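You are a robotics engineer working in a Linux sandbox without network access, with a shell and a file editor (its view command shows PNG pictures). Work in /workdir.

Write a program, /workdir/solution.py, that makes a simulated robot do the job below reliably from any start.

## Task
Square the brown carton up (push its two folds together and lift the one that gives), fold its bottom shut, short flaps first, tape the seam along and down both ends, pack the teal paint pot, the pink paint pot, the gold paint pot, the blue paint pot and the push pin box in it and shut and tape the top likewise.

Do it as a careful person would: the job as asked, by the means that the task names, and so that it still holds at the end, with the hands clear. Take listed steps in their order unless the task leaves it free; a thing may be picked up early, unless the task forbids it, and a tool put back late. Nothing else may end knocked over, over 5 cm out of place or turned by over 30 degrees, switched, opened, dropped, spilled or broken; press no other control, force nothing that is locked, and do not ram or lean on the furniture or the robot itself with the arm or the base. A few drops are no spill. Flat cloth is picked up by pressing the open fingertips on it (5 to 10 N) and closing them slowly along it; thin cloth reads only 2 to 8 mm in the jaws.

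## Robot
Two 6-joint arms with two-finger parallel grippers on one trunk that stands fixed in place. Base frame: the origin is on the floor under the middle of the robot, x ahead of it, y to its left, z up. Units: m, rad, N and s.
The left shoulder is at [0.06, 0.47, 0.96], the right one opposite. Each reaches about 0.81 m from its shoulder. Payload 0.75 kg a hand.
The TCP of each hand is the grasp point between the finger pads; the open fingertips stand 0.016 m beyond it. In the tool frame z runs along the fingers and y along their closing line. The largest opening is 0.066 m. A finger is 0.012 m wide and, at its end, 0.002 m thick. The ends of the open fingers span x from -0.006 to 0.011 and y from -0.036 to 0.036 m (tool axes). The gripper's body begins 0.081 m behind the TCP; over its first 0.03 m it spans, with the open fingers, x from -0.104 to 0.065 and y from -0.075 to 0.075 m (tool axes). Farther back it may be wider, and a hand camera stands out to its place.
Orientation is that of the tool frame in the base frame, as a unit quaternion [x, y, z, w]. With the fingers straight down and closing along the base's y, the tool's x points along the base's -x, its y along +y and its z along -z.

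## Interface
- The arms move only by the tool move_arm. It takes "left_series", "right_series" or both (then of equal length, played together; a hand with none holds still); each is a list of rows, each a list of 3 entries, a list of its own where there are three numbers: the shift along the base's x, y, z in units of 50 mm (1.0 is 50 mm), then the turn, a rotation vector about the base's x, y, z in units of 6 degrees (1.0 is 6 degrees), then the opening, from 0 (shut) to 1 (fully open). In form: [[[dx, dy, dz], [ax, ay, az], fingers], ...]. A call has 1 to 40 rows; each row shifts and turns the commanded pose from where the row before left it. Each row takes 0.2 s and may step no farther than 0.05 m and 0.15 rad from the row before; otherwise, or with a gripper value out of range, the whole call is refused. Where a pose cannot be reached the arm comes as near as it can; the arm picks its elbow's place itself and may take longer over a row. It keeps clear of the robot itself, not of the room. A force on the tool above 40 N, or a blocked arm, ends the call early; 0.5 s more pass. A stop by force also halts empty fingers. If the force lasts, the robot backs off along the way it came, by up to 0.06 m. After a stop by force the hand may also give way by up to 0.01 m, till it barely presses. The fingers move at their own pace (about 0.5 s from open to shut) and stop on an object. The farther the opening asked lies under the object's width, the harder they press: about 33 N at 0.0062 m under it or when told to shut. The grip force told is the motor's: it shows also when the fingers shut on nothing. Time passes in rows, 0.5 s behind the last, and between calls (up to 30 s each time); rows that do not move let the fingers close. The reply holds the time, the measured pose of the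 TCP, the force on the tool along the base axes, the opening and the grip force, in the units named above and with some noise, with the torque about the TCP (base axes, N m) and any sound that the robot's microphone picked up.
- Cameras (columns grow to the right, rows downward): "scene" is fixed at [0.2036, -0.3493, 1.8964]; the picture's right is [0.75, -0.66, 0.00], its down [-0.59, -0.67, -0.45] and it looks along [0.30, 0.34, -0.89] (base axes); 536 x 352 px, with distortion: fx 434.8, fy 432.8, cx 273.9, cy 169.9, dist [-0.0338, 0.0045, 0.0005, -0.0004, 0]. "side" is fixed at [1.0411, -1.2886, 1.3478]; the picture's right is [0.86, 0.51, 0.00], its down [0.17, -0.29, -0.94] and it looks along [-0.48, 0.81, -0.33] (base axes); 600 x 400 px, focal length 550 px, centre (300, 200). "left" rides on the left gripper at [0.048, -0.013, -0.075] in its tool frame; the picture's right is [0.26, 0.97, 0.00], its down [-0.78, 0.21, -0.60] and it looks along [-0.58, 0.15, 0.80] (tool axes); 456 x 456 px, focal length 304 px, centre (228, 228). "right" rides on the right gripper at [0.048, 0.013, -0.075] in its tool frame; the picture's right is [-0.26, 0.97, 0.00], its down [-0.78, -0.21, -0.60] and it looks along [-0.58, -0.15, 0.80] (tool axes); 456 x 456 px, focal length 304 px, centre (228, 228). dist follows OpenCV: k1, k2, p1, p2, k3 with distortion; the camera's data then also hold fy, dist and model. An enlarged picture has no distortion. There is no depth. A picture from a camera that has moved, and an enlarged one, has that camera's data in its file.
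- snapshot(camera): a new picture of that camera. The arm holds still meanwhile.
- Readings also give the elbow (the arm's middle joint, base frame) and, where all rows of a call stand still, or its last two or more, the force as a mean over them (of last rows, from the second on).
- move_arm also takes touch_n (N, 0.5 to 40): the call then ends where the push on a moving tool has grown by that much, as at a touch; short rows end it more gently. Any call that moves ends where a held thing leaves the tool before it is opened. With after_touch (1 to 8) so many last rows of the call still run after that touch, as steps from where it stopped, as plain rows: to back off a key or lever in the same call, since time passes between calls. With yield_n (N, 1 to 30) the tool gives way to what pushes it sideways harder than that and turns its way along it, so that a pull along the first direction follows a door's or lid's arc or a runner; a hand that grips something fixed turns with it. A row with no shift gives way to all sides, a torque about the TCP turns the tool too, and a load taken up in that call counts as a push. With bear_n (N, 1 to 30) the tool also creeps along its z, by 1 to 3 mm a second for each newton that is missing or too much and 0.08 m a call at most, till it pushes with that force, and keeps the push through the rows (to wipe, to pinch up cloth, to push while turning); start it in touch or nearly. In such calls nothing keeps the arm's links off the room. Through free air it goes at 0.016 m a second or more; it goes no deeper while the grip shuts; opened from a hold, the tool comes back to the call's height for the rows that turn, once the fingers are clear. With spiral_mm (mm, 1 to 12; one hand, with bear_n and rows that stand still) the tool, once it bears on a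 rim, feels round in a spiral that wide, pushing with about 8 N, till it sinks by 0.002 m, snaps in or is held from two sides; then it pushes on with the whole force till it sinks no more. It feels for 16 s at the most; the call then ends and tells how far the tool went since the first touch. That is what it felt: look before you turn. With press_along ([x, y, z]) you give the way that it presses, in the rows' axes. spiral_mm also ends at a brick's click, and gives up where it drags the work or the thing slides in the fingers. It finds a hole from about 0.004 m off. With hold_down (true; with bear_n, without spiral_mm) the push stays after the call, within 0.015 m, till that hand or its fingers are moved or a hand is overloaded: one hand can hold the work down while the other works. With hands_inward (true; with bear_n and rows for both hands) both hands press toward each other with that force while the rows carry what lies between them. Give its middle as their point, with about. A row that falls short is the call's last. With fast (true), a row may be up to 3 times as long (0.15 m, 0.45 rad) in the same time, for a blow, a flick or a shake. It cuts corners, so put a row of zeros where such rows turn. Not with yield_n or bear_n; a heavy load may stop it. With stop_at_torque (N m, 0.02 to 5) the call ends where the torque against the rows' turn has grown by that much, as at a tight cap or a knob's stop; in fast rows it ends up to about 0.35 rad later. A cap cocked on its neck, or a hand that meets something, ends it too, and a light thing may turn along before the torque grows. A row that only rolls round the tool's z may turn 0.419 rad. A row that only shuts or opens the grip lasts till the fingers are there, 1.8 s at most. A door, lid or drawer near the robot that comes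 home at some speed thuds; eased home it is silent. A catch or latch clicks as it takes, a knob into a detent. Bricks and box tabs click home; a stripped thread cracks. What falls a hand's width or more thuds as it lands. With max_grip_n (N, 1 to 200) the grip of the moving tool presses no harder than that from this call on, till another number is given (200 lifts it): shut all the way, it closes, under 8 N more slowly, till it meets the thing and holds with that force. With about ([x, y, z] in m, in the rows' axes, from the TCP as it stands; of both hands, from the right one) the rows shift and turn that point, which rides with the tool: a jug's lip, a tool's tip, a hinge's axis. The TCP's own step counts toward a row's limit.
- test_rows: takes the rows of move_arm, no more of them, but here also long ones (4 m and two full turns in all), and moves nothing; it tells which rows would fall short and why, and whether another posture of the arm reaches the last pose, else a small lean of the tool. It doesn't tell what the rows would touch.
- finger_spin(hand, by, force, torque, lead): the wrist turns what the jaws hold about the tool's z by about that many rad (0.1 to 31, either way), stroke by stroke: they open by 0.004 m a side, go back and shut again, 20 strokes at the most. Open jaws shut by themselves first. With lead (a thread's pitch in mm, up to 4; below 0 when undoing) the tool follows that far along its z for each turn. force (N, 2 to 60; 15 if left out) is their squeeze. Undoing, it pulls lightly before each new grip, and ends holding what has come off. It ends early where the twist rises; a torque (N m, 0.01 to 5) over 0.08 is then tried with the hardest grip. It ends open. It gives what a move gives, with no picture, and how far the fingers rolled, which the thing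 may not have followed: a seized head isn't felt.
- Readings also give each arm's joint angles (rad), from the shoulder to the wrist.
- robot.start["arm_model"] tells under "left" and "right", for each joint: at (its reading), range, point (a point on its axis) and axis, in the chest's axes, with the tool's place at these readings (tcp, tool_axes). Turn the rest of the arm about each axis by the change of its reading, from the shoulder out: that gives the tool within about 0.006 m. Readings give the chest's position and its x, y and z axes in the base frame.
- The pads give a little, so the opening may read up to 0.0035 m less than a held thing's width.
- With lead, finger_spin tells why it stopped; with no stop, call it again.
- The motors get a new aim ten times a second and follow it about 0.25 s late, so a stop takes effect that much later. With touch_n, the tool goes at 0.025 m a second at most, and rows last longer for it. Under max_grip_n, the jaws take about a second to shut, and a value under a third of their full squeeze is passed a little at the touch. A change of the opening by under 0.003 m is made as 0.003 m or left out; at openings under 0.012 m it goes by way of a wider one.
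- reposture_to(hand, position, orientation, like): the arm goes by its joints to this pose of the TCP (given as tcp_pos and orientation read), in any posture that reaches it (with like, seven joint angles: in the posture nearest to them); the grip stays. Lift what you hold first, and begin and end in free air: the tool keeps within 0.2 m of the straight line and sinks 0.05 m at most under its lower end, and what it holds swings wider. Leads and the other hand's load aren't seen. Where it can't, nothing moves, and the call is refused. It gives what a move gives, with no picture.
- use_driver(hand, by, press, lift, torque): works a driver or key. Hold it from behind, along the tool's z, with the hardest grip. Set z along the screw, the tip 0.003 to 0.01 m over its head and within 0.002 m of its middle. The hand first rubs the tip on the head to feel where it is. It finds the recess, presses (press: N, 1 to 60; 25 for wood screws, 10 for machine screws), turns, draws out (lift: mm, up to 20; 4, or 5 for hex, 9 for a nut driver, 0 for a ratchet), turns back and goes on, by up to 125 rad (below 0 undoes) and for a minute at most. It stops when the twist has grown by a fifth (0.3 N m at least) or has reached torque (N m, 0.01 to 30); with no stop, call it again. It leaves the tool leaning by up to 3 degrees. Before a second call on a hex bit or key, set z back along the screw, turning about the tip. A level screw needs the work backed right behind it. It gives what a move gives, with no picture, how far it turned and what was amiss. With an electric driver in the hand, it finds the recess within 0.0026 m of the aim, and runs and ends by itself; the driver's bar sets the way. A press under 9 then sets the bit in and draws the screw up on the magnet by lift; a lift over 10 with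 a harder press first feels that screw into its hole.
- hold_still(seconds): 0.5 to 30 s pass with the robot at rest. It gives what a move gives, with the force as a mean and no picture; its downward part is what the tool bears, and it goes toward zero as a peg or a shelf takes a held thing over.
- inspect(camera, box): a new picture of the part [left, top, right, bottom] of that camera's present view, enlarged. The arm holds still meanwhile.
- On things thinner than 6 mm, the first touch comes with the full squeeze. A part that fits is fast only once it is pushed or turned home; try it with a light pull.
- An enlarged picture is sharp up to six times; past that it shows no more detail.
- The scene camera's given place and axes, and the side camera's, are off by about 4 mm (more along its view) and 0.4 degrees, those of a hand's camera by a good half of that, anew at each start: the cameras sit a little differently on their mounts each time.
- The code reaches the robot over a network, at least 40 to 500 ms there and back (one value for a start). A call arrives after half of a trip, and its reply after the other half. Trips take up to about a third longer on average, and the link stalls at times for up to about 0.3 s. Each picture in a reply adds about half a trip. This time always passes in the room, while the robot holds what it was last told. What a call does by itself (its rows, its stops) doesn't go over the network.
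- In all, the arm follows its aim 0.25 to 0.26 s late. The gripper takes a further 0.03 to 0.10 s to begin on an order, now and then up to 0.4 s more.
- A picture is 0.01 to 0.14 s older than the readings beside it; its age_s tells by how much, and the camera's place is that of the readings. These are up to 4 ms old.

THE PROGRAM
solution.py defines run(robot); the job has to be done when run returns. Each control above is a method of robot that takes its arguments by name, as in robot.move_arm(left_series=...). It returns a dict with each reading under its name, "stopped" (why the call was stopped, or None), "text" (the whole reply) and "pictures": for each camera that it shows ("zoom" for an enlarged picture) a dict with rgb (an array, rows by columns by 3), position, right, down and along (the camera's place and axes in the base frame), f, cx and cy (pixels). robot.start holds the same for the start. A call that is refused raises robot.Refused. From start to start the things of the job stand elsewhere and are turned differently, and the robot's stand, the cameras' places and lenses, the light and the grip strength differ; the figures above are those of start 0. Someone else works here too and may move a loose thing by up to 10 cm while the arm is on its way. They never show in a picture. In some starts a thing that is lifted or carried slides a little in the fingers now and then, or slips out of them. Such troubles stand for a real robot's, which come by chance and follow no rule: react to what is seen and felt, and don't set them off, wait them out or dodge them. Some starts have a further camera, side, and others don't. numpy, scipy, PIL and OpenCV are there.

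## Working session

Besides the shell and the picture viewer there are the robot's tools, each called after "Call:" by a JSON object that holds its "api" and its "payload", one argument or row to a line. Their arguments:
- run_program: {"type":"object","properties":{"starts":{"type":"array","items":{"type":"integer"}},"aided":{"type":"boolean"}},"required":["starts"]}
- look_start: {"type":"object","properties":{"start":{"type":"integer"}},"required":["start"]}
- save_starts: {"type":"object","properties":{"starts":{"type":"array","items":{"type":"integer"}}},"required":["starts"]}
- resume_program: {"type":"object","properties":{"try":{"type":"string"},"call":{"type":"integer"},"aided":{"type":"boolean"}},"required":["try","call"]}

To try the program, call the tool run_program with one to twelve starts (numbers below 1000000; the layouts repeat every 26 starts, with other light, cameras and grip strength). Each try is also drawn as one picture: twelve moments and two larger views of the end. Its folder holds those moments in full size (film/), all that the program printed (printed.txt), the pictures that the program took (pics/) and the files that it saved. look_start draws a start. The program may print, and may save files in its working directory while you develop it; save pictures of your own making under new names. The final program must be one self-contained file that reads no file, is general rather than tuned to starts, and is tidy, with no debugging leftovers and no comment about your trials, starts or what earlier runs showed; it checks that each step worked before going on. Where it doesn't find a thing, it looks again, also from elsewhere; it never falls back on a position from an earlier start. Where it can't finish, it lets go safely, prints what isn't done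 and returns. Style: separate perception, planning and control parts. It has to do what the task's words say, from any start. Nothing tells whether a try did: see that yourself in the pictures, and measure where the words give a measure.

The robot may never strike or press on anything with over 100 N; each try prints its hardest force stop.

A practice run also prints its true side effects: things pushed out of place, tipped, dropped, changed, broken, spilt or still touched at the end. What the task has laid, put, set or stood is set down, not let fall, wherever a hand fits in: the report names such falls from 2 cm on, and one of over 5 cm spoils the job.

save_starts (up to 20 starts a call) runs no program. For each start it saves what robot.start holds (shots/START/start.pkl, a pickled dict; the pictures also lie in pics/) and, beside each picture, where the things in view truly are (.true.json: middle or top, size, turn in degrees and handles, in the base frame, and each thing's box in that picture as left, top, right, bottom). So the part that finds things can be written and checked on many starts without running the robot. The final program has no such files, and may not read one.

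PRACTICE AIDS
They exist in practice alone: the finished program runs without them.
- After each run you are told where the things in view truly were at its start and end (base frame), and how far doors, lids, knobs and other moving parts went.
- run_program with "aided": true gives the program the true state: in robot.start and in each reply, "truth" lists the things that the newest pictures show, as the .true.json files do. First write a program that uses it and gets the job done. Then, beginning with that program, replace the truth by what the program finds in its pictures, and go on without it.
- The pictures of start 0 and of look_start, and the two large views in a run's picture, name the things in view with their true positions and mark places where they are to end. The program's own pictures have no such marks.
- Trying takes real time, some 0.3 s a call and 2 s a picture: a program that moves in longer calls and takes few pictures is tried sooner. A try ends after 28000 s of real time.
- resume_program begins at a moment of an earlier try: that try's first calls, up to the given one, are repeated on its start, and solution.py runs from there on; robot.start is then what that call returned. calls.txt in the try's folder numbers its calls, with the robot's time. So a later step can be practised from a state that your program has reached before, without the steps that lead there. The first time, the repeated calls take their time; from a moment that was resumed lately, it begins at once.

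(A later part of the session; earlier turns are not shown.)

```bash
cd /workdir && cat src/f_steps.py
```

```text
# ======================================================================================
# Planning: the hands' ways for each step
# ======================================================================================

FLAT_PLACE = (0.445, 0.10, rad(-96))        # x, y and yaw of the carton while it is squared,
STAND_PLACE = (0.42, -0.02, rad(-90))       # while it is stood up,
FOLD_PLACE = (0.405, -0.02, rad(-58))       # while its short flaps are folded,
WORK_PLACE = (0.422, -0.052, rad(-32))      # while it is shut and taped,
TURN_PLACE = (0.41, -0.02, rad(70))         # halfway through being turned round,
PACK_PLACE = (0.39, 0.0, 0.0)               # and while it is packed
WORK_SPACE = [cuboid((0.2, -0.21, 0), (0.62, 0.27, 1)), cuboid((0.38, -0.275, 0), (0.52, 0.34, 1)),
              cuboid((0.2, -0.31, 0), (0.39, 0, 1)), drum(*WORK_PLACE[:2], 0.2, 0, 1)]
SQUARING = np.radians([2, 8, 16, 28, 42, 56, 70, 86])
HUNG_CORNER = rad(35)
ROLLED = rad(58)
COVERING = rad(25)                  # a long flap at this angle keeps the short ones down
FOLDED = rad(41)                    # and at this one it lies under a finger that comes down beside the seam
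FOLD_OPENING, RAISE_OPENING, PINCH_OPENING, ROLL_OPENING = 0.046, 0.056, 0.04, 0.03


def leaning(toward, angle):
    """The way down, leant toward a level direction."""
    return -UP * math.cos(angle) + toward * math.sin(angle)


def fingertips(point, axes):
    """The tool's pose with the middle of its fingertips at a point."""
    return Pose(point - axes[:, 2] * FINGERTIP, axes)


def backed(pose, by):
    return pose.shifted(-pose.R[:, 2] * by)


def pokes(leans=(0, 15, 30)):
    """Orientations of the tool for pressing down with shut fingers, each with its cost."""
    for lean in leans:
        for azimuth, roll in itertools.product(degrees(0, 360, 45) if lean else (0,), degrees(0, 180, 45)):
            yield lean / 60, tool_axes(leaning(heading(azimuth), rad(lean)), heading(roll))


def grasp(thing, lean, azimuth):
    """The tool's pose at the sides of a pot or the pin box, with the fingers leant toward an azimuth."""
    height = 0.029 if thing.name == PINS else 0.034
    return Pose(thing.pose.p + UP * height, tool_axes(leaning(heading(azimuth), lean), heading(azimuth + np.pi / 2)))


def grasp_ways(thing, lean, short=0.0):
    """Ways to a grasp. At the end of its reach, the hand may take a thing so far short of its middle."""
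    for azimuth in thing.pose.yaw + (np.radians((-90, 90)) if thing.name == PINS else degrees(0, 360, 15)):
        grip = grasp(thing, lean, azimuth).shifted((UP * 0.25 - heading(azimuth)) * short)
        yield 0, [backed(grip, 0.075 - 2 * short).shifted(UP * 3 * short), grip]


def free_spots(thing, hand, obstacles, keep_clear):
    """Places on the table, nearest first, where a thing is out of the way and can be taken from straight above."""
    spots = level_grid((0.33, -0.62), (0.62, 0.62), thing.pose.p[2], 0.025).reshape(-1, 3)
    middles = spots + UP * 0.02
    reach = np.linalg.norm((spots - SHOULDER[hand])[:, :2], axis=1)
    spots = spots[(reach < 0.56) & (Boxes(obstacles).distance(middles).min(1) > 0.075)
                  & (Boxes(keep_clear).distance(middles).min(1) > 0.05)]
    return spots[np.linalg.norm(spots - thing.pose.p, axis=1).argsort()]


def shifting_ways(thing, grip, spots, obstacles):
    """Ways to carry a thing from where it is gripped to one of some spots: just clear of the table where they are free."""
    lines = thing.pose.p + UP * 0.02 + (spots - thing.pose.p) * np.linspace(0.2, 1, 12)[:, None, None]
    free = Boxes(obstacles).distance(lines).min((0, 2)) > 0.04
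    for lift, chosen in ((0.009, spots[free][:25]), (0.048, spots[:10])):
        for spot, angle in itertools.product(chosen, np.radians((0, -35, 35, -70, 70))):
            end = grip.turned(UP * angle, thing.pose.p).shifted(spot - thing.pose.p)
            cost = np.linalg.norm(spot - thing.pose.p) * 4 + abs(angle) / 4 + lift * 30
            yield cost, [grip.shifted(UP * lift), end.shifted(UP * lift), end, backed(end, 0.06)]


def setting_ways(spots, hold):
    """Ways to set a held thing down on one of some spots."""
    for (rank, spot), yaw in itertools.product(enumerate(spots), degrees(0, 360, 30)):
        down = Pose.on_level(*spot, yaw) @ hold.inverse()
        yield rank / 12, [down.shifted(UP * 0.06), down, backed(down, 0.06)]


def sliding_ways(carton, goal, hand):
    """Ways to press on the flat carton and to take it along to its goal."""
    start = carton.wall_frame("front")
    spot = vec(-0.055 if hand == "left" else 0.2, BOARD, 0)
    gap = start.gap_to(goal.wall_frame("front"))
    for cost, axes in pokes():
        poses = [fingertips(start.moved(gap * share)(spot), axes) for share in np.linspace(0, 1, 5)]
        yield cost, [poses[0].shifted(UP * 0.1)] + poses + [poses[-1].shifted(UP * 0.05)]


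def squaring(carton):
    """The corner angles by which the lying carton is opened out, each with the force that this takes."""
    corners = np.maximum(SQUARING, carton.corner)
    unbent = 1 - max(carton.corner - SQUARING[0], 0) / corners
    return list(zip(corners, np.maximum(np.interp(corners, np.radians((2, 8, 16, 42)), (9, 15, 15, 3)) * unbent, 3)))


def fold_way(carton, hand):
    """A hand's way at its fold of the lying carton: above it, beside it, then against it as the carton opens out."""
    front = carton.wall_frame("front")
    across, foot = front.R[:, 0], front.p - UP * BOARD
    inward, poses = across if hand == "left" else -across, []
    for corner, _ in squaring(carton):
        if hand == "left":
            tilt, fold = max(rad(11), corner - rad(38)), foot - across * (HALF_LENGTH + BOARD * math.sin(corner))
        else:
            tilt, fold = rad(39), foot + across * (HALF_LENGTH + 0.151 * math.cos(corner) + BOARD * math.sin(corner))
            fold = fold + UP * max(0.151 * math.sin(corner) - 0.008, 0)
        tip = fold - inward * 0.006 * math.cos(tilt) + UP * 0.006 * math.sin(tilt)
        poses.append(fingertips(tip, tool_axes(leaning(inward, tilt), np.cross(UP, inward))))
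    beside = poses[0].shifted(-inward * 0.008)
    return [beside.shifted(UP * 0.09), beside] + poses


def raising_ways(carton):
    """Ways to pinch the lying carton's upper bottom flap, to let the carton hang level and to stand it up."""
    flap = carton.flap_frame("back", BOTTOM, 0)
    hung = standing_carton(*STAND_PLACE, carton.wall_frame("front").p[2] - BOARD, HUNG_CORNER).flap_frame("back", BOTTOM, 0)
    for pitch, yaw in itertools.product((38, 42, 46, 50), (20, 28, 36)):
        grip = Pose((0.03, 0, 0.054), turn_about(1, -rad(yaw)) @ tool_axes(-UP, EY))
        pinch = (flap @ grip).turned(flap.R[:, 0] * rad(pitch))
        end, inward = hung @ grip, hung.R[:, 1]
        lift = UP * 0.17 + level(end.p - pinch.p) * 0.4
        yield pitch / 30 + yaw / 150, [backed(pinch, 0.05), pinch, (flap @ grip).shifted(lift),
                                       end.shifted(UP * 0.05 + inward * 0.035), end.shifted(UP * 0.016 + inward * 0.035),
                                       end, backed(end, 0.07)]


def slid_to(carton, place):
    """The carton's states as it is slid to a place (x, y, yaw)."""
    shift, angle = level(vec(*place) - carton.pose.p), wrap(2 * (place[2] - carton.pose.yaw)) / 2
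    return [carton.slid(*(shift * share)[:2], angle * share) for share in np.linspace(0, 1, int(abs(angle) / 0.2) + 2)]


def carried(carton, place, bends):
    """The carton's states as it is lifted, bent to some corner angles, carried to a place (x, y, yaw) and set down."""
    states = [carton] + [carton.changed(corner=corner) for corner in bends]
    states += slid_to(states[-1], place)[1:]
    return [carton] + [state.changed(state.pose.shifted(UP * 0.012)) for state in states] + states[-1:]


def wall_for(carton, walls, hand):
    """Of two opposite walls, the one on a hand's side."""
    return max(walls, key=lambda wall: carton.wall_frame(wall).p[1] * SHOULDER[hand][1])


def steering_ways(cartons, wall):
    """Ways to pinch a wall's upper flap, to hold it upright and to lead the carton through a row of states."""
    end = cartons[0].upper_end
    for lean, aside in itertools.product((0, 12, -12, 24, -24), (0, -0.04, 0.04) if wall in LONG_WALLS else (0,)):
        grip = Pose((aside, 0, end * 0.057), turn_about(1, rad(lean)) @ tool_axes(-UP * end, EY))
        poses = [carton.flap_frame(wall, end, 0) @ grip for carton in cartons]
        pinch = Pose(cartons[0].flap_frame(wall, end)((aside, 0, end * 0.063)) - UP * 0.006, poses[0].R)
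        yield abs(lean) / 50 + abs(aside) * 5, [pinch.shifted(UP * 0.07), pinch] + poses + [poses[-1].shifted(UP * 0.055)]


def folding_angles(carton, walls, farthest):
    """The angles through which some upper flaps are pushed, from well before they are met."""
    side = np.sign(farthest)
    first = side * (min(side * carton.flaps[wall, carton.upper_end] for wall in walls) - rad(22))
    return np.linspace(first, farthest, int(abs(farthest - first) / 0.21) + 2)


def folding_ways(carton, wall, angles, opening=0):
    """Ways for the fingertips to push an upper flap through some angles, inward or outward; they begin above it.

    Open fingers go astride the flap, so that a pad pushes it.
    """
    end, side = carton.upper_end, np.sign(angles[-1] - angles[0])
    leans = (26, 12, 40) if side > 0 else (12, 0)
    levers = np.interp(angles, np.radians((0, 45, 90, 140)), (0.063, 0.06, 0.052, 0.042)) - 0.1 * opening
    along, inward = carton.flap_frame(wall, end, 0).R.T[:2]
    flaps = [carton.flap_frame(wall, end, angle) for angle in angles]
    for lean, skew, roll in itertools.product(leans, (0, -8, 8, -16, 16, -28, 28), [np.pi / 2] if opening else degrees(0, 180, 22.5)):
        poses = []
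        for angle, flap, lever in zip(angles, flaps, levers):
            fingers = unit(leaning(inward, min(rad(lean), rad(156) - angle)) + along * math.tan(rad(skew)))
            axes = tool_axes(fingers, along) @ turn_about(2, roll)
            stand_off = BOARD / 2 + np.abs(flap.R[:, 1] @ axes) @ (0.006, 0.002, 0)
            ahead = axes[:, 1] * math.copysign(opening / 2, axes[:, 1] @ inward)
            poses.append(fingertips(flap((0, -side * stand_off, end * lever)) + ahead, axes))
        yield abs(lean - leans[0]) / 60 + abs(skew) / 70, [poses[0].shifted(UP * 0.06)] + poses


def folding_pushes(carton, wall, angles, down):
    """The ways to push on a flap at each angle: across it, and so much toward its hinge, which keeps the carton down."""
    end, side = carton.upper_end, np.sign(angles[-1] - angles[0])
    return [carton.flap_frame(wall, end, angle).R @ (0, side, -down * end * max(math.cos(angle), 0)) for angle in angles]


def rolling_ways(carton, wall, angles):
    """Ways for the left hand to pinch an upper long flap by its near end, to roll it through some angles and to leave it."""
    end, upright = carton.upper_end, carton.wall_frame(wall)
    near = np.sign(upright.R[:, 0] @ (SHOULDER["left"] - upright.p))
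    for lean in (70, 65, 75, 60):
        fingers = -vec(near * math.sin(rad(lean)), 0, end * math.cos(rad(lean)))
        poses = [carton.flap_frame(wall, end, angle) @ Pose((near * 0.086, 0, end * 0.052), tool_axes(fingers, EY))
                 for angle in angles]
        yield abs(lean - 70) / 40, [backed(poses[0], 0.055)] + poses + [backed(poses[-1], 0.05)]


def holding_ways(carton, wall, steps):
    """Ways for open fingers to hold both short flaps down near a long wall for so many steps, and to leave them."""
    along, inward = carton.wall_frame(wall).R.T[:2]
    point = carton.pose.p - inward * 0.027 + UP * (SHORT_HINGE - 0.010)
    for lean, roll in itertools.product((0, -5, 5, -10), (0, -7, 7, -14, 14)):
        down = fingertips(point, tool_axes(leaning(inward, rad(lean)), along) @ turn_about(2, rad(roll)))
        yield abs(lean) / 40 + abs(roll) / 25, [backed(down, 0.075)] + [down] * steps + [backed(down, 0.075)]


def overturned(carton, table, sense):
    """The carton's states as it is slid straight, lifted, rolled over about the line through its long walls and set down."""
    straight = carton.slid(*(STAND_PLACE[:2] - carton.pose.p[:2]), wrap(2 * (PACK_PLACE[2] - carton.pose.yaw)) / 2).pose
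    raised = Pose((*STAND_PLACE[:2], table + 0.185), straight.R)
    rolling = [raised.turned(raised.R[:, 1] * sense * angle) for angle in degrees(0, 181, 20)]
    down = Pose(upright_carton(*PACK_PLACE, table).pose.p, rolling[-1].R)
    return [carton.changed(pose) for pose in [carton.pose, straight] + rolling + [down.shifted(UP * 0.025), down]]


LONG_SIDES, ALL_SIDES = (0, 4), range(8)


def bearing(carton, side):
    """A frame like a wall's, where open fingers bear on one of the carton's sides: even ones are walls, odd ones corners."""
    wall = WALLS[side // 2]
    corner = Pose.on_level((HALF_LENGTH if wall in LONG_WALLS else HALF_WIDTH) + BOARD, -BOARD, 0, np.pi / 4)
    return carton.wall_frame(wall) @ (corner @ Pose(EY * (FULL_OPENING / 2 + BOARD)) if side % 2 else Pose())


def side_for(cartons, sides, hand):
    """Of some sides, the one that faces a hand best through a row of states."""
    return min(sides, key=lambda side: sum(bearing(carton, side).R[1, 1] for carton in cartons) * SHOULDER[hand][1])


def next_stage(carton, place):
    """The place as far as which one pair of sides leads the carton toward another place. A long way is taken to the left."""
    yaw = carton.pose.yaw
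    return *place[:2], yaw + min((place[2] - yaw + rad(25)) % np.pi - rad(25), rad(53) - (yaw + rad(28)) % (np.pi / 4))


def clamping_ways(cartons, side):
    """Ways for the open fingertips to bear on a side through a row of states. Leant much, they would not lift the carton."""
    lifted = cartons[0].upper_end != cartons[-1].upper_end
    for sliding, landing, aside in itertools.product(np.radians((12, 24, 36)), np.radians((12, 16)[:1 + lifted]),
                                                     (0,) if side % 2 else (0, 0.012, -0.012, 0.024, -0.024)):
        poses = []
        for carton in cartons:
            frame = bearing(carton, side)
            lean = frame.R[2, 2] * (sliding if not (lifted and poses) else landing if frame.R[2, 2] < 0 else rad(8))
            tip = frame((aside, -BOARD - 0.006 * abs(math.sin(lean)), -0.01))
            poses.append(fingertips(tip, frame.R @ turn_about(0, -lean) @ tool_axes(EY, EX)))
        cost = (sliding + 2 * landing) / 3 + 12 * abs(aside)
        yield cost, [backed(poses[0], 0.035), backed(poses[0], 0.008)] + poses + [backed(poses[-1], 0.035)]


POT_CORNER = 0.074                  # how far from the carton's middle the pots are to stand, along its length


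def entries(pose):
    """Poses above the open carton from which the tool may go straight to a pose within."""
    for slant in (0, 0.5, 1):
        way = UP + level(pose.R[:, 2] / pose.R[2, 2]) * slant
        yield pose.shifted(way * 0.19)


def packing_ways(carton, name, hold):
    """Ways to lower a held thing into the carton: a pot toward a corner, the pin box into the middle."""
    if name == PINS:
        places = itertools.product((0,), (0, 0.012, -0.012, 0.024, -0.024), degrees(0, 360, 12))
    else:
        turns = np.radians((22, -22, 30, -30, 38, -38)) - math.atan2(hold.R[1, 1], hold.R[1, 0])
        places = itertools.product((0.036, -0.036, 0.041, -0.041), (0.033, -0.033), np.r_[turns, turns + np.pi])
    for (along, across, yaw), tilt in itertools.product(places, (0, 6, -6)):
        foot = carton.floor @ Pose.on_level(along, across, 0.025 * math.sin(rad(abs(tilt))), yaw)
        down = foot @ hold.inverse()
        down = down.turned(down.R[:, 1] * rad(tilt), foot.p)
        for above in entries(down):
            yield abs(tilt) / 6, [above, down]


def nudging_ways(carton, pot):
    """Ways for the shut fingers to go down beside a packed pot and, opening there, to push it on into its corner."""
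    floor = carton.floor
    along = floor.inverse()(pot.pose.p)[0]
    outward = floor.R[:, 0] * np.sign(along)
    for lean, side in itertools.product(degrees(12, 37, 4), (1, -1)):
        grip = grasp(pot, lean, floor.yaw + side * np.pi / 2).shifted(-outward * abs(along))
        start, end = grip.shifted(outward * min(abs(along) - 0.043, 0)), grip.shifted(outward * (POT_CORNER - 0.064))
        for above in entries(start):
            yield 0, [above, start, end, above]


GUN_GRIP, GUN_NOSE, GUN_CENTRE = vec(-0.052, -0.018, -0.014), vec(0.148, -0.018, -GUN_MIDDLE), vec(0.025, -0.01, 0)
GUN_TILT, GUN_OPENING, GUN_WEIGHT = rad(42), 0.054, 4.0
DEEP_GRIP = 0.021                   # a wider grip on the handle is a shallow one, in which the gun swivels,
PRIED_GRIP = 0.028                  # and at this one the gun is about to be levered out of the fingers
GUN_HOLD = Pose(GUN_GRIP - (0.003, 0, 0.005), turn_about(1, -GUN_TILT) @ np.diag([1, -1, -1])).inverse()
HOLD_DOWN = 17.0                    # the push of the left hand on the carton,
ROLLING, LAST_ROLLING = 7.5, 6.5    # and that of the roller: lighter on the near end, where it pries the gun


def on_its_nose(pose, angle):
    """The pose of the lying gun with its handle raised."""
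    return pose.turned(pose.R[:, 1] * angle, pose(GUN_NOSE))


def raising_gun_ways(gun):
    """Ways to take the gun's handle from above and to raise it in an arc, the hand keeping its orientation."""
    for lean, pitch, yaw in itertools.product((0, 2, -2, 4, -4), (0, 6), (0, 3, -3, 6, -6, 9, -9)):
        gripped = gun.pose.turned(UP * rad(yaw), gun.pose(GUN_GRIP))
        axes = gripped.R @ turn(np.radians((lean, pitch, 0))) @ np.diag([1, -1, -1])
        arc = [Pose(on_its_nose(gripped, angle)(GUN_GRIP), axes) for angle in np.linspace(0, GUN_TILT + rad(pitch), 8)]
        yield abs(lean) / 4 + pitch / 15 + abs(yaw) / 12, [arc[0].shifted(UP * 0.11)] + arc + [arc[-1].shifted(UP * 0.06)]


def lowering_gun_ways(place, hold):
    """The other way round, for the gun as it lies in the hand."""
    tool = hold.inverse()
    tilt, grip = math.asin(tool.R[0, 2]), vec(tool.p[0] - 0.004, tool.p[1], GUN_GRIP[2])
    for yaw, pitch in itertools.product((0, 3, -3, 6, -6, 10, -10, 15, -15), (0, 6)):
        lying, angle = place.turned(UP * rad(yaw)), tilt + rad(pitch)
        landing = on_its_nose(lying, angle) @ tool
        arc = [Pose(on_its_nose(lying, part)(grip), landing.R) for part in np.linspace(angle, rad(2), 8)[1:]]
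        yield abs(yaw) / 15 + pitch / 15, [landing.shifted(UP * 0.07), landing] + arc + [arc[-1].shifted(UP * 0.11)]


class Seam:
    """The roller's way over the shut carton. A place on it is the length rolled from the middle toward the near end."""

    FLAT = HALF_LENGTH + BOARD
    BEND = ROLLER_RADIUS * np.pi / 2
    WALL = FLAT + BEND
    START, LANDING, CAUGHT, TIP, DOWN, END = -WALL - 0.055, 0.024 - FLAT, -0.05, FLAT - 0.013, WALL + 0.012, WALL + 0.048

    def __init__(self, carton):
        yaw = WORK_PLACE[2] + wrap(2 * (carton.pose.yaw - WORK_PLACE[2])) / 2
        self.frame = Pose.on_level(*carton.pose.p + UP * (LONG_HINGE + BOARD / 2), yaw)

    def at(self, place):
        """The roller's middle, the way out of the carton and the way onward."""
        far, beyond = -np.sign(place), abs(place) - self.FLAT
        angle = far * np.clip(beyond / ROLLER_RADIUS, 0, np.pi / 2)
        outward, onward = vec(math.sin(angle), 0, math.cos(angle)), vec(-math.cos(angle), 0, math.sin(angle))
        touch = vec(far * min(abs(place), self.FLAT), 0, -max(beyond - self.BEND, 0))
        return self.frame(touch + outward * ROLLER_RADIUS), self.frame.R @ outward, self.frame.R @ onward

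    def gun_at(self, place, off=0.0, pitch=None):
        """The gun's pose, so far off the carton. It hangs nose down as far as the near edge, where it is tipped back."""
        if pitch is None:
            pitch = rad(np.interp(place, (-0.12, self.TIP, self.FLAT), (0, -8, -66)))
        middle, outward, _ = self.at(place)
        axes = self.frame.R @ turn_about(1, pitch) @ np.array([(0, 1, 0), (0, 0, -1), (-1, 0, 0)])
        return Pose(middle + outward * off - axes @ ROLLER, axes)

    def parting(self, tool, roller):
        """The tool's poses as the gun is drawn away from the near end and tipped up, till the tape parts."""
        along, across, _ = self.frame.R.T
        return [tool.turned(across * rad(45) * share, roller).shifted((UP * 0.05 - along * 0.11) * share - along * 0.012)
                for share in np.linspace(0, 1, 9)]


def astride_ways(seam):
    """Ways for the open fingers to press both long flaps shut near the near end."""
    along, across, _ = seam.frame.R.T
    for lean, spot in itertools.product((25, 32, 18), (0.055, 0.065, 0.075)):
        down = fingertips(seam.frame((-spot, 0, 0)), tool_axes(leaning(along, rad(lean)), across))
        yield abs(lean - 25) / 40 + spot * 15, [down.shifted(UP * 0.075), down]


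def side_hold_ways(seam):
    """Ways for the shut fingers to hold the carton down beside the tape."""
    along, across, _ = seam.frame.R.T
    for lean, skew, roll in itertools.product((40, 48, 32), (25, 0, 45), degrees(0, 180, 30)):
        toward = along * math.sin(rad(skew)) - across * math.cos(rad(skew))
        down = fingertips(seam.frame((0, 0.06, 0.002)), tool_axes(leaning(toward, rad(lean)), along) @ turn_about(2, roll))
        yield abs(lean - 40) / 40 + abs(skew - 25) / 80, [down.shifted(UP * 0.05), down]
```

```bash
cd /workdir && cat src/g_control.py
```

```text
# ======================================================================================
# Control: moving the arms and taking pictures
# ======================================================================================

FRICTION = vec(0.0052, 0.0108, 0.0075, 0.0022, 0.0017, 0.006)     # how far each joint trails its command
SOFTNESS = vec(0.010, 0.005, 0.005, 0.017, 0.012, 0.02)           # how far each joint gives, in rad per N m
ROW_SHIFT, ROW_TURN = 0.05, rad(6)
NO_PUSH = np.zeros(3)


class Blocked(Trouble):
    """A move ended early."""


def camera_pose(picture):
    return Pose(picture["position"], np.column_stack([picture["right"], picture["down"], picture["along"]]))


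class Arm:
    """One arm: its readings, what it was last told, and how to tell it so that it gets where it should.

    `push` is the force that it is to exert at the point `contact` of the tool. `held` names what it holds and `hold`
    is that thing's pose in the tool frame; the balls `load` fill it, and its `weight` hangs at the point `centre`.
    """

    def __init__(self, hand, start):
        self.hand = hand
        self.nominal = self.linkage = Linkage(hand)
        self.read(start)
        self.mount = self.reading.inverse() @ camera_pose(start["pictures"][hand])
        self.opening = min(self.width, FULL_OPENING)
        self.unload()
        self.rest()

    def unload(self):
        self.held, self.hold, self.load = None, None, NO_LOAD
        self.weight, self.centre, self.contact = 0.0, np.zeros(3), UP * FINGERTIP

    def take_up(self, name, hold):
        self.held, self.hold, self.load = name, hold, filling(Thing(name, hold).boxes())
        if name == GUN:
            self.weight, self.centre, self.contact = GUN_WEIGHT, hold(GUN_CENTRE), hold(ROLLER)

    def check_hold(self):
        if not fits_in(self.held, self.width):
            raise Trouble(f"the {self.held} is not in the {self.hand} hand")

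    def read(self, reply):
        side, self.angles = -1 if self.hand == "left" else 1, list(reply[self.hand + "_joint angles"])
        self.q = np.delete(self.angles, 2) * (side, 1, 1, side, 1, side)
        self.reading = Pose(reply[self.hand + "_tcp_pos"], Rotation.from_quat(reply[self.hand + "_orientation"]).as_matrix())
        self.width, self.force = reply[self.hand + "_width"], vec(*reply[self.hand + "_wrist_force"])

    def rest(self):
        """Makes the arm's present place its goal."""
        self.goal, self.driven = self.q, self.q
        self.heading, self.bias, self.push = np.zeros(6), np.zeros(6), NO_PUSH
        self.aim = self.aims_for([self.q], NO_PUSH)[0]

    @property
    def pose(self):
        return self.linkage.pose(self.q)

    @property
    def target(self):
        return self.linkage.pose(self.goal)

    @property
    def balls(self):
        return self.linkage.balls(self.q, self.width, self.load)

    def missing(self, way):
        """How far the point of contact trails its goal along a way, and the force that would make up for that."""
        lag = (self.target(self.contact) - self.pose(self.contact)) @ unit(way)
        return lag, lag / (SOFTNESS @ self.linkage.torques(self.goal, unit(way), self.target(self.contact)) ** 2)

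    def aims_for(self, track, push):
        """The poses to command along a joint track while the push changes evenly, allowing for sag and friction."""
        aims = []
        for self.goal, self.push in zip(track, np.linspace(self.push, push, len(track) + 1)[1:]):
            tool = self.nominal.pose(self.goal)
            torques = (self.nominal.torques(self.goal, self.push, tool(self.contact))
                       + self.nominal.torques(self.goal, UP * self.weight, tool(self.centre)))
            driven = self.goal + SOFTNESS * torques
            self.heading, self.driven = np.clip(self.heading + (driven - self.driven) / 0.003, -1, 1), driven
            aims.append(self.nominal.pose(driven - self.nominal.sag(self.goal) + FRICTION * self.heading + self.bias))
        return aims

    def rows_for(self, aims):
        rows = []
        for aim in aims:
            gap, self.aim = self.aim.gap_to(aim), aim
            rows.append([(gap[:3] / ROW_SHIFT).tolist(), (gap[3:] / ROW_TURN).tolist(), self.opening / FULL_OPENING])
        return rows


class Rig:
    """The robot's two arms and its cameras."""

    def __init__(self, robot):
        self.robot = robot
        self.arms = {hand: Arm(hand, robot.start) for hand in HANDS}
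        self.left, self.right = (self.arms[hand] for hand in HANDS)
        self.scene, self.scene_error, self.gains = robot.start["pictures"]["scene"], np.zeros(6), {}

    def other(self, arm):
        return self.left if arm is self.right else self.right

    def spread(self):
        """How much farther apart the hands are than they were sent."""
        return np.linalg.norm(self.right.pose.p - self.left.pose.p) - np.linalg.norm(self.right.target.p - self.left.target.p)

    def call(self, name, **arguments):
        try:
            reply = getattr(self.robot, name)(**arguments)
        except self.robot.Refused as refusal:
            raise Trouble(f"{name} was refused: {refusal}")
        for arm in self.arms.values():
            if arm.hand + "_tcp_pos" in reply:
                arm.read(reply)
        return reply

    def anchor(self):
        """Makes the robot's aims known, at the start and after a stop, by sending the arms to where they are."""
        for arm in self.arms.values():
            arm.rest()
            self.call("reposture_to", hand=arm.hand, position=arm.aim.p.tolist(), like=arm.angles,
                      orientation=Rotation.from_matrix(arm.aim.R).as_quat().tolist())

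    def play(self, tracks, pushes=None, **options):
        """Plays joint tracks of equal length, one for each arm that moves, ending with the given pushes."""
        aims = {arm: [arm.aim] + arm.aims_for(track, (pushes or {}).get(arm, arm.push)) for arm, track in tracks.items()}
        rows = {arm: [] for arm in aims}
        for i in range(1, len(next(iter(aims.values())))):
            gaps = {arm: poses[i - 1].gap_to(poses[i]) for arm, poses in aims.items()}
            parts = max(len(between(poses[i - 1], poses[i], 0.048, 0.145)) for poses in aims.values())
            for arm, poses in aims.items():
                rows[arm] += arm.rows_for([poses[i - 1].moved(gaps[arm] * (k + 1) / parts) for k in range(parts)])
        for first in range(0, len(next(iter(rows.values()))), 40):
            reply = self.call("move_arm", **{arm.hand + "_series": r[first:first + 40] for arm, r in rows.items()}, **options)
            short = [f"{key}: {value}" for key, value in reply.items() if "out of reach" in key]
            if reply["stopped"] or short:
                self.anchor()
                raise Blocked(reply["stopped"] or short[0])

    def follow(self, ways, step=0.015, step_angle=0.08, pushes=None):
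        """Moves arms together on straight ways through their poses, of which each has equally many."""
        ways = {arm: [arm.target] + list(poses) for arm, poses in ways.items()}
        fine = {arm: [] for arm in ways}
        for i in range(1, len(next(iter(ways.values())))):
            parts = max(len(between(poses[i - 1], poses[i], step, step_angle)) for poses in ways.values())
            for arm, poses in ways.items():
                gap = poses[i - 1].gap_to(poses[i])
                fine[arm] += [poses[i - 1].moved(gap * (k + 1) / parts) for k in range(parts)]
        tracks = {arm: arm.linkage.joints(poses) for arm, poses in fine.items()}
        for arm, track in tracks.items():
            if not (attainable(track) and np.abs(np.diff([arm.goal, *track], axis=0)).max() < 2.5):
                raise Trouble(f"the {arm.hand} arm cannot follow that way")
        self.play(tracks, pushes)

    def shift(self, arm, by, step=0.015):
        self.follow({arm: [arm.target.shifted(by)]}, step)

    def press(self, pushes, rows=4):
        """Changes the arms' pushes where they stand."""
        self.play({arm: [arm.goal] * rows for arm in pushes}, pushes)

    def bear(self, pushes, farthest=0.03):
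        """Lets arms go on along their pushes until they truly exert them. Gives how far each went."""
        starts = {arm: arm.target.p for arm in pushes}
        self.press(pushes)
        for _ in range(8):
            ahead = {arm: max((arm.pose.p - arm.target.p) @ unit(push), 0) for arm, push in pushes.items()}
            if max(ahead.values()) < 0.0015:
                break
            if any(np.linalg.norm(arm.target.p - start) > farthest for arm, start in starts.items()):
                raise Trouble("a hand met nothing to press on")
            self.follow({arm: [arm.target.shifted(unit(push) * ahead[arm])] for arm, push in pushes.items()}, 0.005)
        return {arm: arm.target.p - start for arm, start in starts.items()}

    def touch_down(self, arm):
        """Lowers a hand by small steps until it trails them, as it has met something, and rests it there."""
        free, force = arm.missing(-UP)[0], arm.force[2]
        for _ in range(14):
            self.shift(arm, -UP * 0.002)
            lag = arm.missing(-UP)[0]
            if lag > max(free, 0) + 0.003 or lag > free + 0.001 and arm.force[2] > force + 18:
                return self.follow({arm: [arm.target.shifted(UP * lag)]}, pushes={arm: -UP})
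        raise Trouble("a hand met nothing to rest on")

    def drive(self, poses, ways, most):
        """Moves arms to poses against a resistance, pushing along some ways as hard as it takes. Gives the worst lag."""
        forces = {arm: np.linalg.norm(arm.push) for arm in poses}
        self.follow({arm: [pose] for arm, pose in poses.items()}, 0.006, pushes={arm: unit(ways[arm]) * forces[arm] for arm in poses})
        for _ in range(4):
            lacks = {arm: arm.missing(ways[arm]) for arm in poses}
            worst = max(abs(lag) for lag, _ in lacks.values())
            changed = {arm: np.clip(forces[arm] + 0.8 * lack, 0, most) for arm, (_, lack) in lacks.items()}
            if worst < 0.0035 or all(abs(changed[arm] - forces[arm]) < 0.5 for arm in poses):
                break
            forces = changed
            self.press({arm: unit(ways[arm]) * forces[arm] for arm in poses}, 3)
        return worst

    def settle(self, *arms, within=0.0015):
        """Corrects arms in free air until they are where they were sent."""
        for _ in range(3):
            gaps = {arm: arm.pose.gap_to(arm.target) * (1, 1, 1, 0.1, 0.1, 0.1) for arm in arms}
            off = [arm for arm in arms if np.abs(gaps[arm]).max() > within]
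            if not off:
                return
            for arm in off:
                error = arm.goal - arm.q
                arm.bias = np.clip(arm.bias + error * (error * arm.heading > 0), -0.03, 0.03)
                arm.heading = np.where(np.abs(error) > 0.002, np.sign(error), arm.heading)
            self.play({arm: [arm.goal] for arm in off})

    def grip(self, openings, force=200):
        """Opens or shuts grippers where they stand."""
        for arm, opening in openings.items():
            arm.opening = opening
        self.play({arm: [arm.goal] * 2 for arm in openings}, max_grip_n=force)

    def wait(self, seconds):
        self.call("hold_still", seconds=seconds)

    def view(self, camera, picture, pose):
        """A view in true colours, with the parts of the robot that may hide things in it."""
        middles, radii = (np.concatenate(part) for part in zip(*(arm.linkage.balls(arm.q, arm.width) for arm in self.arms.values())))
        apart = np.linalg.norm(middles - pose.p, axis=1) > radii + 0.012
        hiding = middles[apart], radii[apart]
        if self.gains.get(camera) is None:
            self.gains[camera] = white_balance(View(picture, pose, hiding))
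        return View(picture, pose, hiding, 1.0 if self.gains[camera] is None else self.gains[camera], 0.004 * (camera in HANDS))

    def hand_view(self, arm):
        picture = self.call("snapshot", camera=arm.hand)["pictures"][arm.hand]
        return self.view(arm.hand, picture, arm.pose @ arm.mount.moved(arm.linkage.camera_error))

    def scene_view(self, middle=None, radius=0.0):
        """The scene camera's whole picture, or an enlarged part round a point."""
        whole = View(self.scene, camera_pose(self.scene).moved(self.scene_error))
        low, high = np.zeros(2), whole.size
        if middle is not None:
            pixel, depth = whole.project(middle)
            reach = max(radius * whole.focal / depth, 30)
            low, high = np.clip(pixel - reach, 0, whole.size - 40), np.clip(pixel + reach, 40, whole.size)
        picture = self.call("inspect", camera="scene", box=[int(v) for v in (*low, *high)])["pictures"]["zoom"]
        return self.view("scene", picture, camera_pose(picture).moved(self.scene_error))
```

```bash
cd /workdir && cat src/h_worker.py src/i_items.py
```

```text
# ======================================================================================
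# Control: getting about, and keeping track of things
# ======================================================================================

TURNS = {CARTON: degrees(-60, 61, 5), GUN: degrees(-180, 180, 10), LEAFLET: degrees(-12, 13, 3), PINS: degrees(-90, 90, 12)}
TABLE_MIDDLE, TABLE_REACH = (0.53, 0.0), (0.31, 0.68)


class Worker:
    """Moves the arms clear of what is known, and keeps that knowledge up to date."""

    def __init__(self, robot):
        self.rig, self.world = Rig(robot), World()
        self.left, self.right = self.arms = self.rig.left, self.rig.right

    @property
    def carton(self):
        return self.world[CARTON]

    def around(self, *without):
        """The boxes of all that stands about, which leaves out what the hands hold."""
        return self.world.boxes(*without, *(arm.held for arm in self.arms))

    def hiding(self, name):
        """The boxes that may hide a thing in a view: those of all others, in the hands too."""
        held = [Thing(arm.held, arm.pose @ arm.hold) for arm in self.arms if arm.held not in (None, name)]
        return self.around(name) + [box for thing in held for box in thing.boxes()]

    def room(self, arm, opening=None, touching=(), without=(), beside=None):
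        """What an arm has to keep clear of; `beside` are the balls of the other arm, unless that is to be left out."""
        return Room(arm.linkage, max(arm.opening, arm.width) if opening is None else opening,
                    self.around(*without), beside, arm.load, touching)

    def plan(self, arm, ways, opening=None, touching=(), without=(), beside=None, least=0.003, rolls=EITHER_ROLL):
        """The best of some ways for an arm."""
        way = best_way(self.room(arm, opening, touching, without, beside), ways, arm.goal, least, rolls)
        if way is None:
            raise NoWay(f"the {arm.hand} hand has no way to go")
        return way

    def plan_both(self, ways, openings, touching=(), without=(), rolls=EITHER_ROLL):
        """The best ways for the two arms to follow together; `ways(hand)` gives those to choose from."""
        rooms = [self.room(arm, opening, touching, without) for arm, opening in zip(self.arms, np.broadcast_to(openings, 2))]
        pair = best_pair(rooms, [ways(hand) for hand in HANDS], [arm.goal for arm in self.arms], rolls=rolls)
        if pair is None:
            raise NoWay("the two hands have no ways to go together")
        return dict(zip(self.arms, pair))

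    def travel(self, arm, goal, opening=None):
        """Takes an arm through free air to joint readings or to a pose."""
        goal = arm.linkage.joints([goal])[0] if isinstance(goal, Pose) else goal
        if not attainable(goal):
            raise NoWay(f"the {arm.hand} arm does not reach that far")
        if opening is not None:
            arm.opening = opening
        way = Route(self.room(arm, beside=self.rig.other(arm).balls), arm.goal, goal).find()
        track = [a + (b - a) * (1 - math.cos(t)) / 2 for a, b in zip(way, way[1:])
                 for t in np.linspace(0, np.pi, int(np.abs((b - a) * (1.3, 1.3, 1.3, 1, 1, 0.8)).max() / 0.08) + 4)[1:]]
        arm.bias = np.zeros(6)
        self.rig.play({arm: track}, {arm: NO_PUSH})

    def reach(self, poses, openings):
        """Takes one or both arms to poses, in such an order that neither is in the other's way."""
        order = list(poses)
        if len(order) == 2:
            there = {arm: arm.linkage.balls(arm.linkage.joints([poses[arm]])[0], openings[arm]) for arm in order}
            gaps = {arm: ball_gap(there[arm], self.rig.other(arm).balls) for arm in order}
            order.sort(key=gaps.get, reverse=True)
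            if gaps[order[0]] < min(0.025, ball_gap(*there.values()) - 0.008):
                self.park(order[1])
        for arm in order:
            self.travel(arm, poses[arm], openings[arm])

    def park(self, *arms):
        for arm in arms or self.arms:
            goal = arm.linkage.joints([Pose((0.3, math.copysign(0.62, SHOULDER[arm.hand][1]), 1.05), tool_axes(-UP, EY))])[0]
            if np.abs(goal - arm.goal).max() > 0.05:
                self.travel(arm, goal)

    def glance(self, arm, point, distance=0.3, lean=0.4, axis=-UP, seed=0, wobble=0.0):
        """A view of a point from the nearest fit place of a hand's camera, or None."""
        q = viewpoints(self.room(arm, FULL_OPENING, beside=self.rig.other(arm).balls),
                       arm.mount, point, distance, 300, lean, axis, seed)
        if not len(q):
            return None
        self.travel(arm, q[Route.span(q, arm.goal).argmin()], FULL_OPENING)
        view = self.rig.hand_view(arm)
        view.wobble = wobble
        return view

    def spot(self, view, name, middle=TABLE_MIDDLE, reach=TABLE_REACH):
        """Looks for a thing, lying as it was delivered, in a view. Gives whether it was found."""
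        thing, match = locate(view, as_delivered(name, self.world.table), middle, reach, TURNS.get(name, (0,)))
        if match > (0.5 if name in (CARTON, LEAFLET) + POTS else 0.35):
            thing, fit = measure([view], thing, self.around(name), thing.slips(0.008, 0.08))
            if fit.share > 0.45 or name == LEAFLET:
                self.world.put(thing)
                return True
        return False

    def search(self, name):
        """Finds a thing with the scene camera, or else with the hands' cameras from above several parts of the table."""
        if self.spot(self.rig.scene_view(), name):
            return
        side = self.world[name].pose.p[1] if name in self.world.things else -1 if name in (GUN,) + POTS[2:] else 1
        places = [vec(x, y, self.world.table) for x in (0.42, 0.62) for y in (-0.45, -0.18, 0.18, 0.45)]
        for place in sorted(places, key=lambda p: abs(p[1] - np.clip(side, -0.45, 0.45))):
            arm = self.left if place[1] > 0 else self.right
            view = self.glance(arm, place, 0.42, 0.25)
            if view is not None and self.spot(view, name, place[:2], (0.25, 0.25)):
                return
        raise Trouble(f"the {name} cannot be found")

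    def survey(self):
        """Finds the carton, learns the arms' and cameras' errors on it, then finds everything else."""
        self.spot(self.rig.scene_view(), LEAFLET, (0.68, 0), (0.14, 0.3))
        self.rig.anchor()
        self.park()
        self.rig.gains.clear()
        for attempt in range(3):
            self.search(CARTON)
            if self.learn_errors(attempt):
                break
        else:
            raise Trouble("the cameras do not agree on the carton's place")
        view = self.rig.scene_view()
        self.spot(view, LEAFLET, (0.68, 0), (0.14, 0.3))
        for name in [name for name in ITEMS + (GUN,) if not self.spot(view, name)]:
            self.search(name)

    def learn_errors(self, seed):
        carton, shots = self.world[CARTON], []
        for arm in self.arms:
            room = self.room(arm)
            places = viewpoints(room, arm.mount, carton.pose.p, 0.375, 600, seed=seed)
            places = places[room.balls(places)[0][..., 2].min(1) > self.world.table + 0.11]
            for q in spread_out(places, 5, arm.goal):
                self.travel(arm, q)
                shots.append((self.rig.hand_view(arm), arm.hand, arm.q, arm.mount))
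            self.park(arm)
        (carton, table, scene_error, linkages), fit = calibrate(carton, self.world.table,
                                                                self.rig.scene_view(carton.pose.p, 0.3), shots)
        print(f"calibrated: {fit.share:.0%} of {fit.seen} edge points agree")
        if fit.share < 0.75:
            return False
        self.world.table, self.rig.scene_error = table, scene_error
        self.world.put(carton)
        for arm in self.arms:
            arm.linkage = linkages[arm.hand]
        return True

    def recognise(self, views, guesses, reach, corner=0.0, flaps=None):
        """Fits a thing to views, as the best of some guesses, else sought within a reach of them. Gives whether it was found."""
        name, found = guesses[0].name, None
        bar = 0.6 if name == CARTON else 0.5
        for seeking in (False, True):
            if seeking:
                turns = degrees(-40, 41, 10) if name not in POTS else (0,)
                guesses = [max((locate(view, guess, guess.pose.p[:2], (reach, reach), turns) for view in views),
                               key=lambda match: match[1])[0]
                           for guess in guesses]
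            fits = [measure(views, guess, self.hiding(name), guess.slips(0.008, 0.08), corner, flaps) for guess in guesses]
            thing, fit = max(fits, key=lambda fitted: fitted[1].share * (fitted[1].seen > 12))
            if fit.share > bar and fit.seen > 12:
                found, bar = self.world.put(thing), fit.share + 0.15
            if bar > 0.85:
                break
        return found is not None

    def views_of_carton(self):
        """Views from both sides with the hands' cameras, and from the scene camera once the hands are out of its way."""
        views, middle = [], self.carton.pose.p
        for arm, side in zip(self.arms, (-EY, EY)):
            views.append(self.glance(arm, middle, 0.38, 0.15, leaning(side, rad(25)), wobble=0.012))
            self.park(arm)
        return [view for view in views if view] + [self.rig.scene_view(middle, 0.32)]

    def glimpse(self, name, *arms, views=None, corner=0.0, flaps=None, or_else=()):
        """Measures a thing anew with some hands' cameras from where they are, or in given views. Gives whether it was found.

        `corner` and `flaps` tell how far these may have changed on the carton; `or_else` are other states it may be in.
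        """
        if views is None:
            views = [self.rig.hand_view(arm) for arm in arms]
            if name == CARTON or not arms:
                views.append(self.rig.scene_view(self.world[name].pose.p, 0.3 if arms else 0.4))
        return self.recognise(views, [self.world[name], *or_else], 0.14, corner, flaps)

    def look_again(self, name, *arms, **loose):
        """Like glimpse, but if the thing is not found so, those hands get out of the way and it is sought."""
        if not self.glimpse(name, *arms, **loose):
            self.park(*arms)
            if not self.glimpse(name, **loose):
                if name != CARTON:
                    self.search(name)
                elif not self.glimpse(name, views=self.views_of_carton(), **loose):
                    raise Trouble("the carton is not as it should be")
        return self.world[name]

    def upper_flaps(self, walls):
        return [self.carton.flaps[wall, self.carton.upper_end] for wall in walls]

    def read_flaps(self, views, walls):
        """Finds the angles of some upper flaps, however they may stand. Where in doubt, a flap is as it was."""
        for flap in ((wall, self.carton.upper_end) for wall in walls):
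            guesses = [self.carton.changed(flaps={flap: angle})
                       for angle in (self.carton.flaps[flap], *np.radians((-20, 0, 25, 47, 68, 90)))]
            fits = [measure(views, guess, self.hiding(CARTON), guess.slips(0.002, 0.02), flaps={flap: 0.15}) for guess in guesses]
            self.world.put(max(fits, key=lambda fitted: fitted[1].merit(1.5) + 12 * (fitted is fits[0]))[0])

    def take_stock(self):
        """Finds out in which state a mishap has left the carton, and how its upper flaps stand."""
        carton, (x, y, _), table = self.carton, self.carton.pose.p, self.world.table
        if abs(carton.pose.R[2, 2]) < 0.5:
            states = [carton.changed(corner=corner) for corner in np.radians((2, 32))]
            states.append(standing_carton(*STAND_PLACE, table, HUNG_CORNER))
        elif carton.flaps["front", BOTTOM] < rad(20):
            states = [carton.changed(corner=corner) for corner in np.radians((35, 60, 88))]
        else:
            states = [upright_carton(x, y, PACK_PLACE[2], table)] * (carton.upper_end == BOTTOM)
        if abs(carton.pose.R[2, 2]) > 0.5:
            states += [carton.changed(flaps={(wall, carton.upper_end): long if wall in LONG_WALLS else short for wall in WALLS})
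                       for short, long in np.radians(((0, 0), (88, 0), (88, 50)))]
        self.park()
        self.glimpse(CARTON, corner=0.1, or_else=states)
        views = self.views_of_carton()
        self.glimpse(CARTON, views=views, corner=0.1, or_else=states)
        if abs(self.carton.pose.R[2, 2]) > 0.5:
            self.read_flaps(views, LONG_WALLS * 2)
            if max(self.upper_flaps(LONG_WALLS)) > COVERING:
                self.world.put(self.carton.changed(flaps={(wall, self.carton.upper_end): rad(88) for wall in SHORT_WALLS}))
            else:
                self.read_flaps(views, SHORT_WALLS)
        if not self.glimpse(CARTON, views=views, corner=0.03):
            self.look_again(CARTON, corner=0.03)

    def look_round(self):
        """Notes which of the small things on the table have been moved."""
        view = self.rig.scene_view()
        for name in [name for name in ITEMS + (GUN,) if name not in self.world.packed]:
            if not self.recognise([view], [self.world[name]], 0.14) and bare_table(view, self.world[name].pose.p[None])[0]:
                self.search(name)

    def look_inside(self, arm, name):
        """Measures a thing in the carton from straight above."""
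        for seed in range(3):
            view = self.glance(arm, self.carton.floor.p, 0.3 + 0.03 * seed, 0.08, seed=seed)
            if view is not None and self.recognise([view], [self.world[name]], 0.1):
                return
        raise Trouble(f"the {name} cannot be seen in the carton")

    def approach(self, name, plan, openings, **loose):
        """Brings hands to the beginnings of their ways to a thing, and gives the rest of these ways.

        `plan()` gives a way for each arm from what is known; it is asked again after a look from close by.
        """
        ways, steady = plan(), False
        for _ in range(5):
            self.reach({arm: way[0] for arm, way in ways.items()}, dict(zip(ways, np.broadcast_to(openings, 2).tolist())))
            if not steady:
                before = self.world[name].pose
                steady = np.abs(before.gap_to(self.look_again(name, *ways, **loose).pose) * (1, 1, 1, 0, 0, 0.1)).max() < 0.004
                ways = plan()
            if all(Route.span(arm.goal, arm.linkage.joints(way[:1])[0]) < 0.12 for arm, way in ways.items()):
                self.rig.follow({arm: way[:1] for arm, way in ways.items()})
                self.rig.settle(*ways)
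                return {arm: way[1:] for arm, way in ways.items()}
        raise Trouble(f"the {name} does not keep its place")


# ======================================================================================
# Control: handling the pots and the pin box
# ======================================================================================

ITEM_GRIP = 25


class Handler(Worker):
    """Takes, carries and sets down the things that are to be packed."""

    def persist(self, what, done, attempt, tries=3):
        """Makes attempts at a step until it is done."""
        for _ in range(tries):
            if done():
                return
            with self.recovering(what):
                attempt()
        if not done():
            raise Trouble(f"{what} did not work")

    @contextlib.contextmanager
    def recovering(self, what):
        """After a mishap in a step, the hands are cleared and the carton is looked over."""
        try:
            yield
        except Trouble as trouble:
            print(f"trouble with {what}: {trouble}")
            try:
                self.back_off()
            except Trouble:
                self.back_off()
            self.take_stock()

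    def back_off(self):
        """Sets down what is held, lets go of all else and takes the hands away."""
        self.rig.press({arm: NO_PUSH for arm in self.arms})
        lost = [arm.held for arm in self.arms if arm.held and not fits_in(arm.held, arm.width)]
        for arm in self.arms:
            if arm.held in lost:
                arm.unload()
            if not arm.held:
                self.rig.grip({arm: min(arm.width + 0.012, FULL_OPENING)})
                with contextlib.suppress(Trouble):
                    self.rig.follow({arm: [backed(arm.target, 0.05)]})
        for arm in self.arms:
            if arm.held:
                with contextlib.suppress(Trouble):
                    self.rig.shift(arm, UP * 0.04)
                self.put_back(arm)
        self.park()
        for name in lost:
            self.look_again(name)

    def arm_for(self, name):
        return self.left if self.world[name].pose.p[1] > -0.03 else self.right

    def take(self, arm, name, grip):
        """Goes from above a thing to the pose `grip` and shuts the fingers on it."""
        thing = self.world[name]
        self.rig.follow({arm: [backed(grip, 0.035)]}, 0.012)
        self.glimpse(name, arm)
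        if not self.world[name].is_near(thing.pose, 0.006, 0.25):
            raise Trouble(f"the {name} has been moved")
        self.rig.follow({arm: [grip]}, 0.008)
        if arm.missing(grip.R[:, 2])[0] > 0.011:
            raise Trouble(f"a finger has landed on the {name}")
        self.rig.settle(arm)
        self.rig.grip({arm: 0}, ITEM_GRIP)
        hold = arm.pose.inverse() @ self.world[name].pose
        arm.take_up(name, hold.shifted(-EY * hold.p[1]))
        arm.check_hold()

    def look_at_load(self, arm):
        """Measures how a thing lies in a hand."""
        arm.check_hold()
        thing = Thing(arm.held, arm.pose @ arm.hold)
        thing, fit = measure([self.rig.hand_view(arm)], thing, [], thing.slips_in(arm.pose, 0.005, 0.1))
        if fit.share > 0.5:
            arm.take_up(arm.held, arm.pose.inverse() @ thing.pose)

    def release(self, arm, opening, height):
        """Opens the fingers, and notes that what they held now stands at a height."""
        arm.check_hold()
        pose = arm.pose @ arm.hold
        self.world.put(Thing(arm.held, Pose.on_level(*pose.p[:2], height, pose.yaw)))
        self.rig.grip({arm: opening})
        arm.unload()

    def spots_for(self, arm, name, views, keep_clear):
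        """Free spots for a thing, nearest to its last place on the table first."""
        thing = self.world[name]
        spots = free_spots(thing, arm.hand, self.around(name)[2:], keep_clear)
        bare = np.any([bare_table(view, spots) for view in views if view], 0)
        return spots[bare | (np.linalg.norm(spots - thing.pose.p, axis=1) < 0.06)]

    def put_back(self, arm):
        """Sets what a hand holds down on the table."""
        spots = self.spots_for(arm, arm.held, [self.rig.scene_view()], self.carton.boxes())
        above, down, clear = self.plan(arm, setting_ways(spots[:12], arm.hold), FULL_OPENING, ["table"], rolls=AS_GIVEN)
        self.travel(arm, above)
        self.rig.follow({arm: [down]}, 0.008, pushes={arm: -UP * 1.5})
        self.release(arm, FULL_OPENING, self.world.table)
        self.rig.follow({arm: [clear]}, pushes={arm: NO_PUSH})

    def shift_item(self, name, keep_clear):
        """Carries a thing, just clear of the table, to the nearest free spot outside some boxes."""
        arm, views = self.arm_for(name), [self.rig.scene_view()]
        if len(self.spots_for(arm, name, views, keep_clear)) < 10:
            views.append(self.glance(arm, vec(0.42, SHOULDER[arm.hand][1], self.world.table), 0.42, 0.25))

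        def plan():
            thing, others, spots = self.world[name], self.around(name)[2:], self.spots_for(arm, name, views, keep_clear)
            room = self.room(arm, FULL_OPENING, ["table"], [name])
            for short, lean in itertools.product((0, 0.005, 0.009), np.radians((0, 12, 24, 36, 44, 48, 52))):
                down = best_way(room.carrying(NO_LOAD), grasp_ways(thing, lean, short), arm.goal)
                if down:
                    load = filling(thing.changed(down[-1].inverse() @ thing.pose).boxes())
                    away = best_way(room.carrying(load), shifting_ways(thing, down[-1], spots, others), arm.goal, rolls=AS_GIVEN)
                    if away:
                        return {arm: down + away}
            raise NoWay(f"the {name} cannot be moved")

        grip, lifted, over, end, clear = self.approach(name, plan, FULL_OPENING)[arm]
        self.take(arm, name, grip)
        self.rig.follow({arm: [lifted, over, end]})
        self.release(arm, FULL_OPENING, self.world.table)
        self.rig.follow({arm: [clear]})
        self.look_again(name, arm)

    def bring_nearer(self, name):
        """Shifts a thing that is hard to get at or, failing that, those that stand before it."""
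        try:
            self.shift_item(name, [drum(*self.carton.pose.p[:2], 0.19, 0, 1)] + self.world[name].boxes())
        except NoWay:
            self.clear_space(WORK_SPACE + [cuboid((-0.25, -0.06, 0), (-0.07, 0.06, 0.1), frame=Pose(self.world[name].pose.p))])

    def clear_space(self, keep_clear):
        """Sets aside all things that stand on the table within some boxes."""
        def outside(name):
            return name in self.world.packed or Boxes(keep_clear).distance(self.world[name].pose.p + UP * 0.02).min() > 0.03

        self.park()
        self.look_round()
        for name in sorted(ITEMS, key=lambda name: -abs(self.world[name].pose.p[1])):
            self.persist(f"setting the {name} aside", lambda: outside(name), lambda: self.shift_item(name, keep_clear), 4)
```

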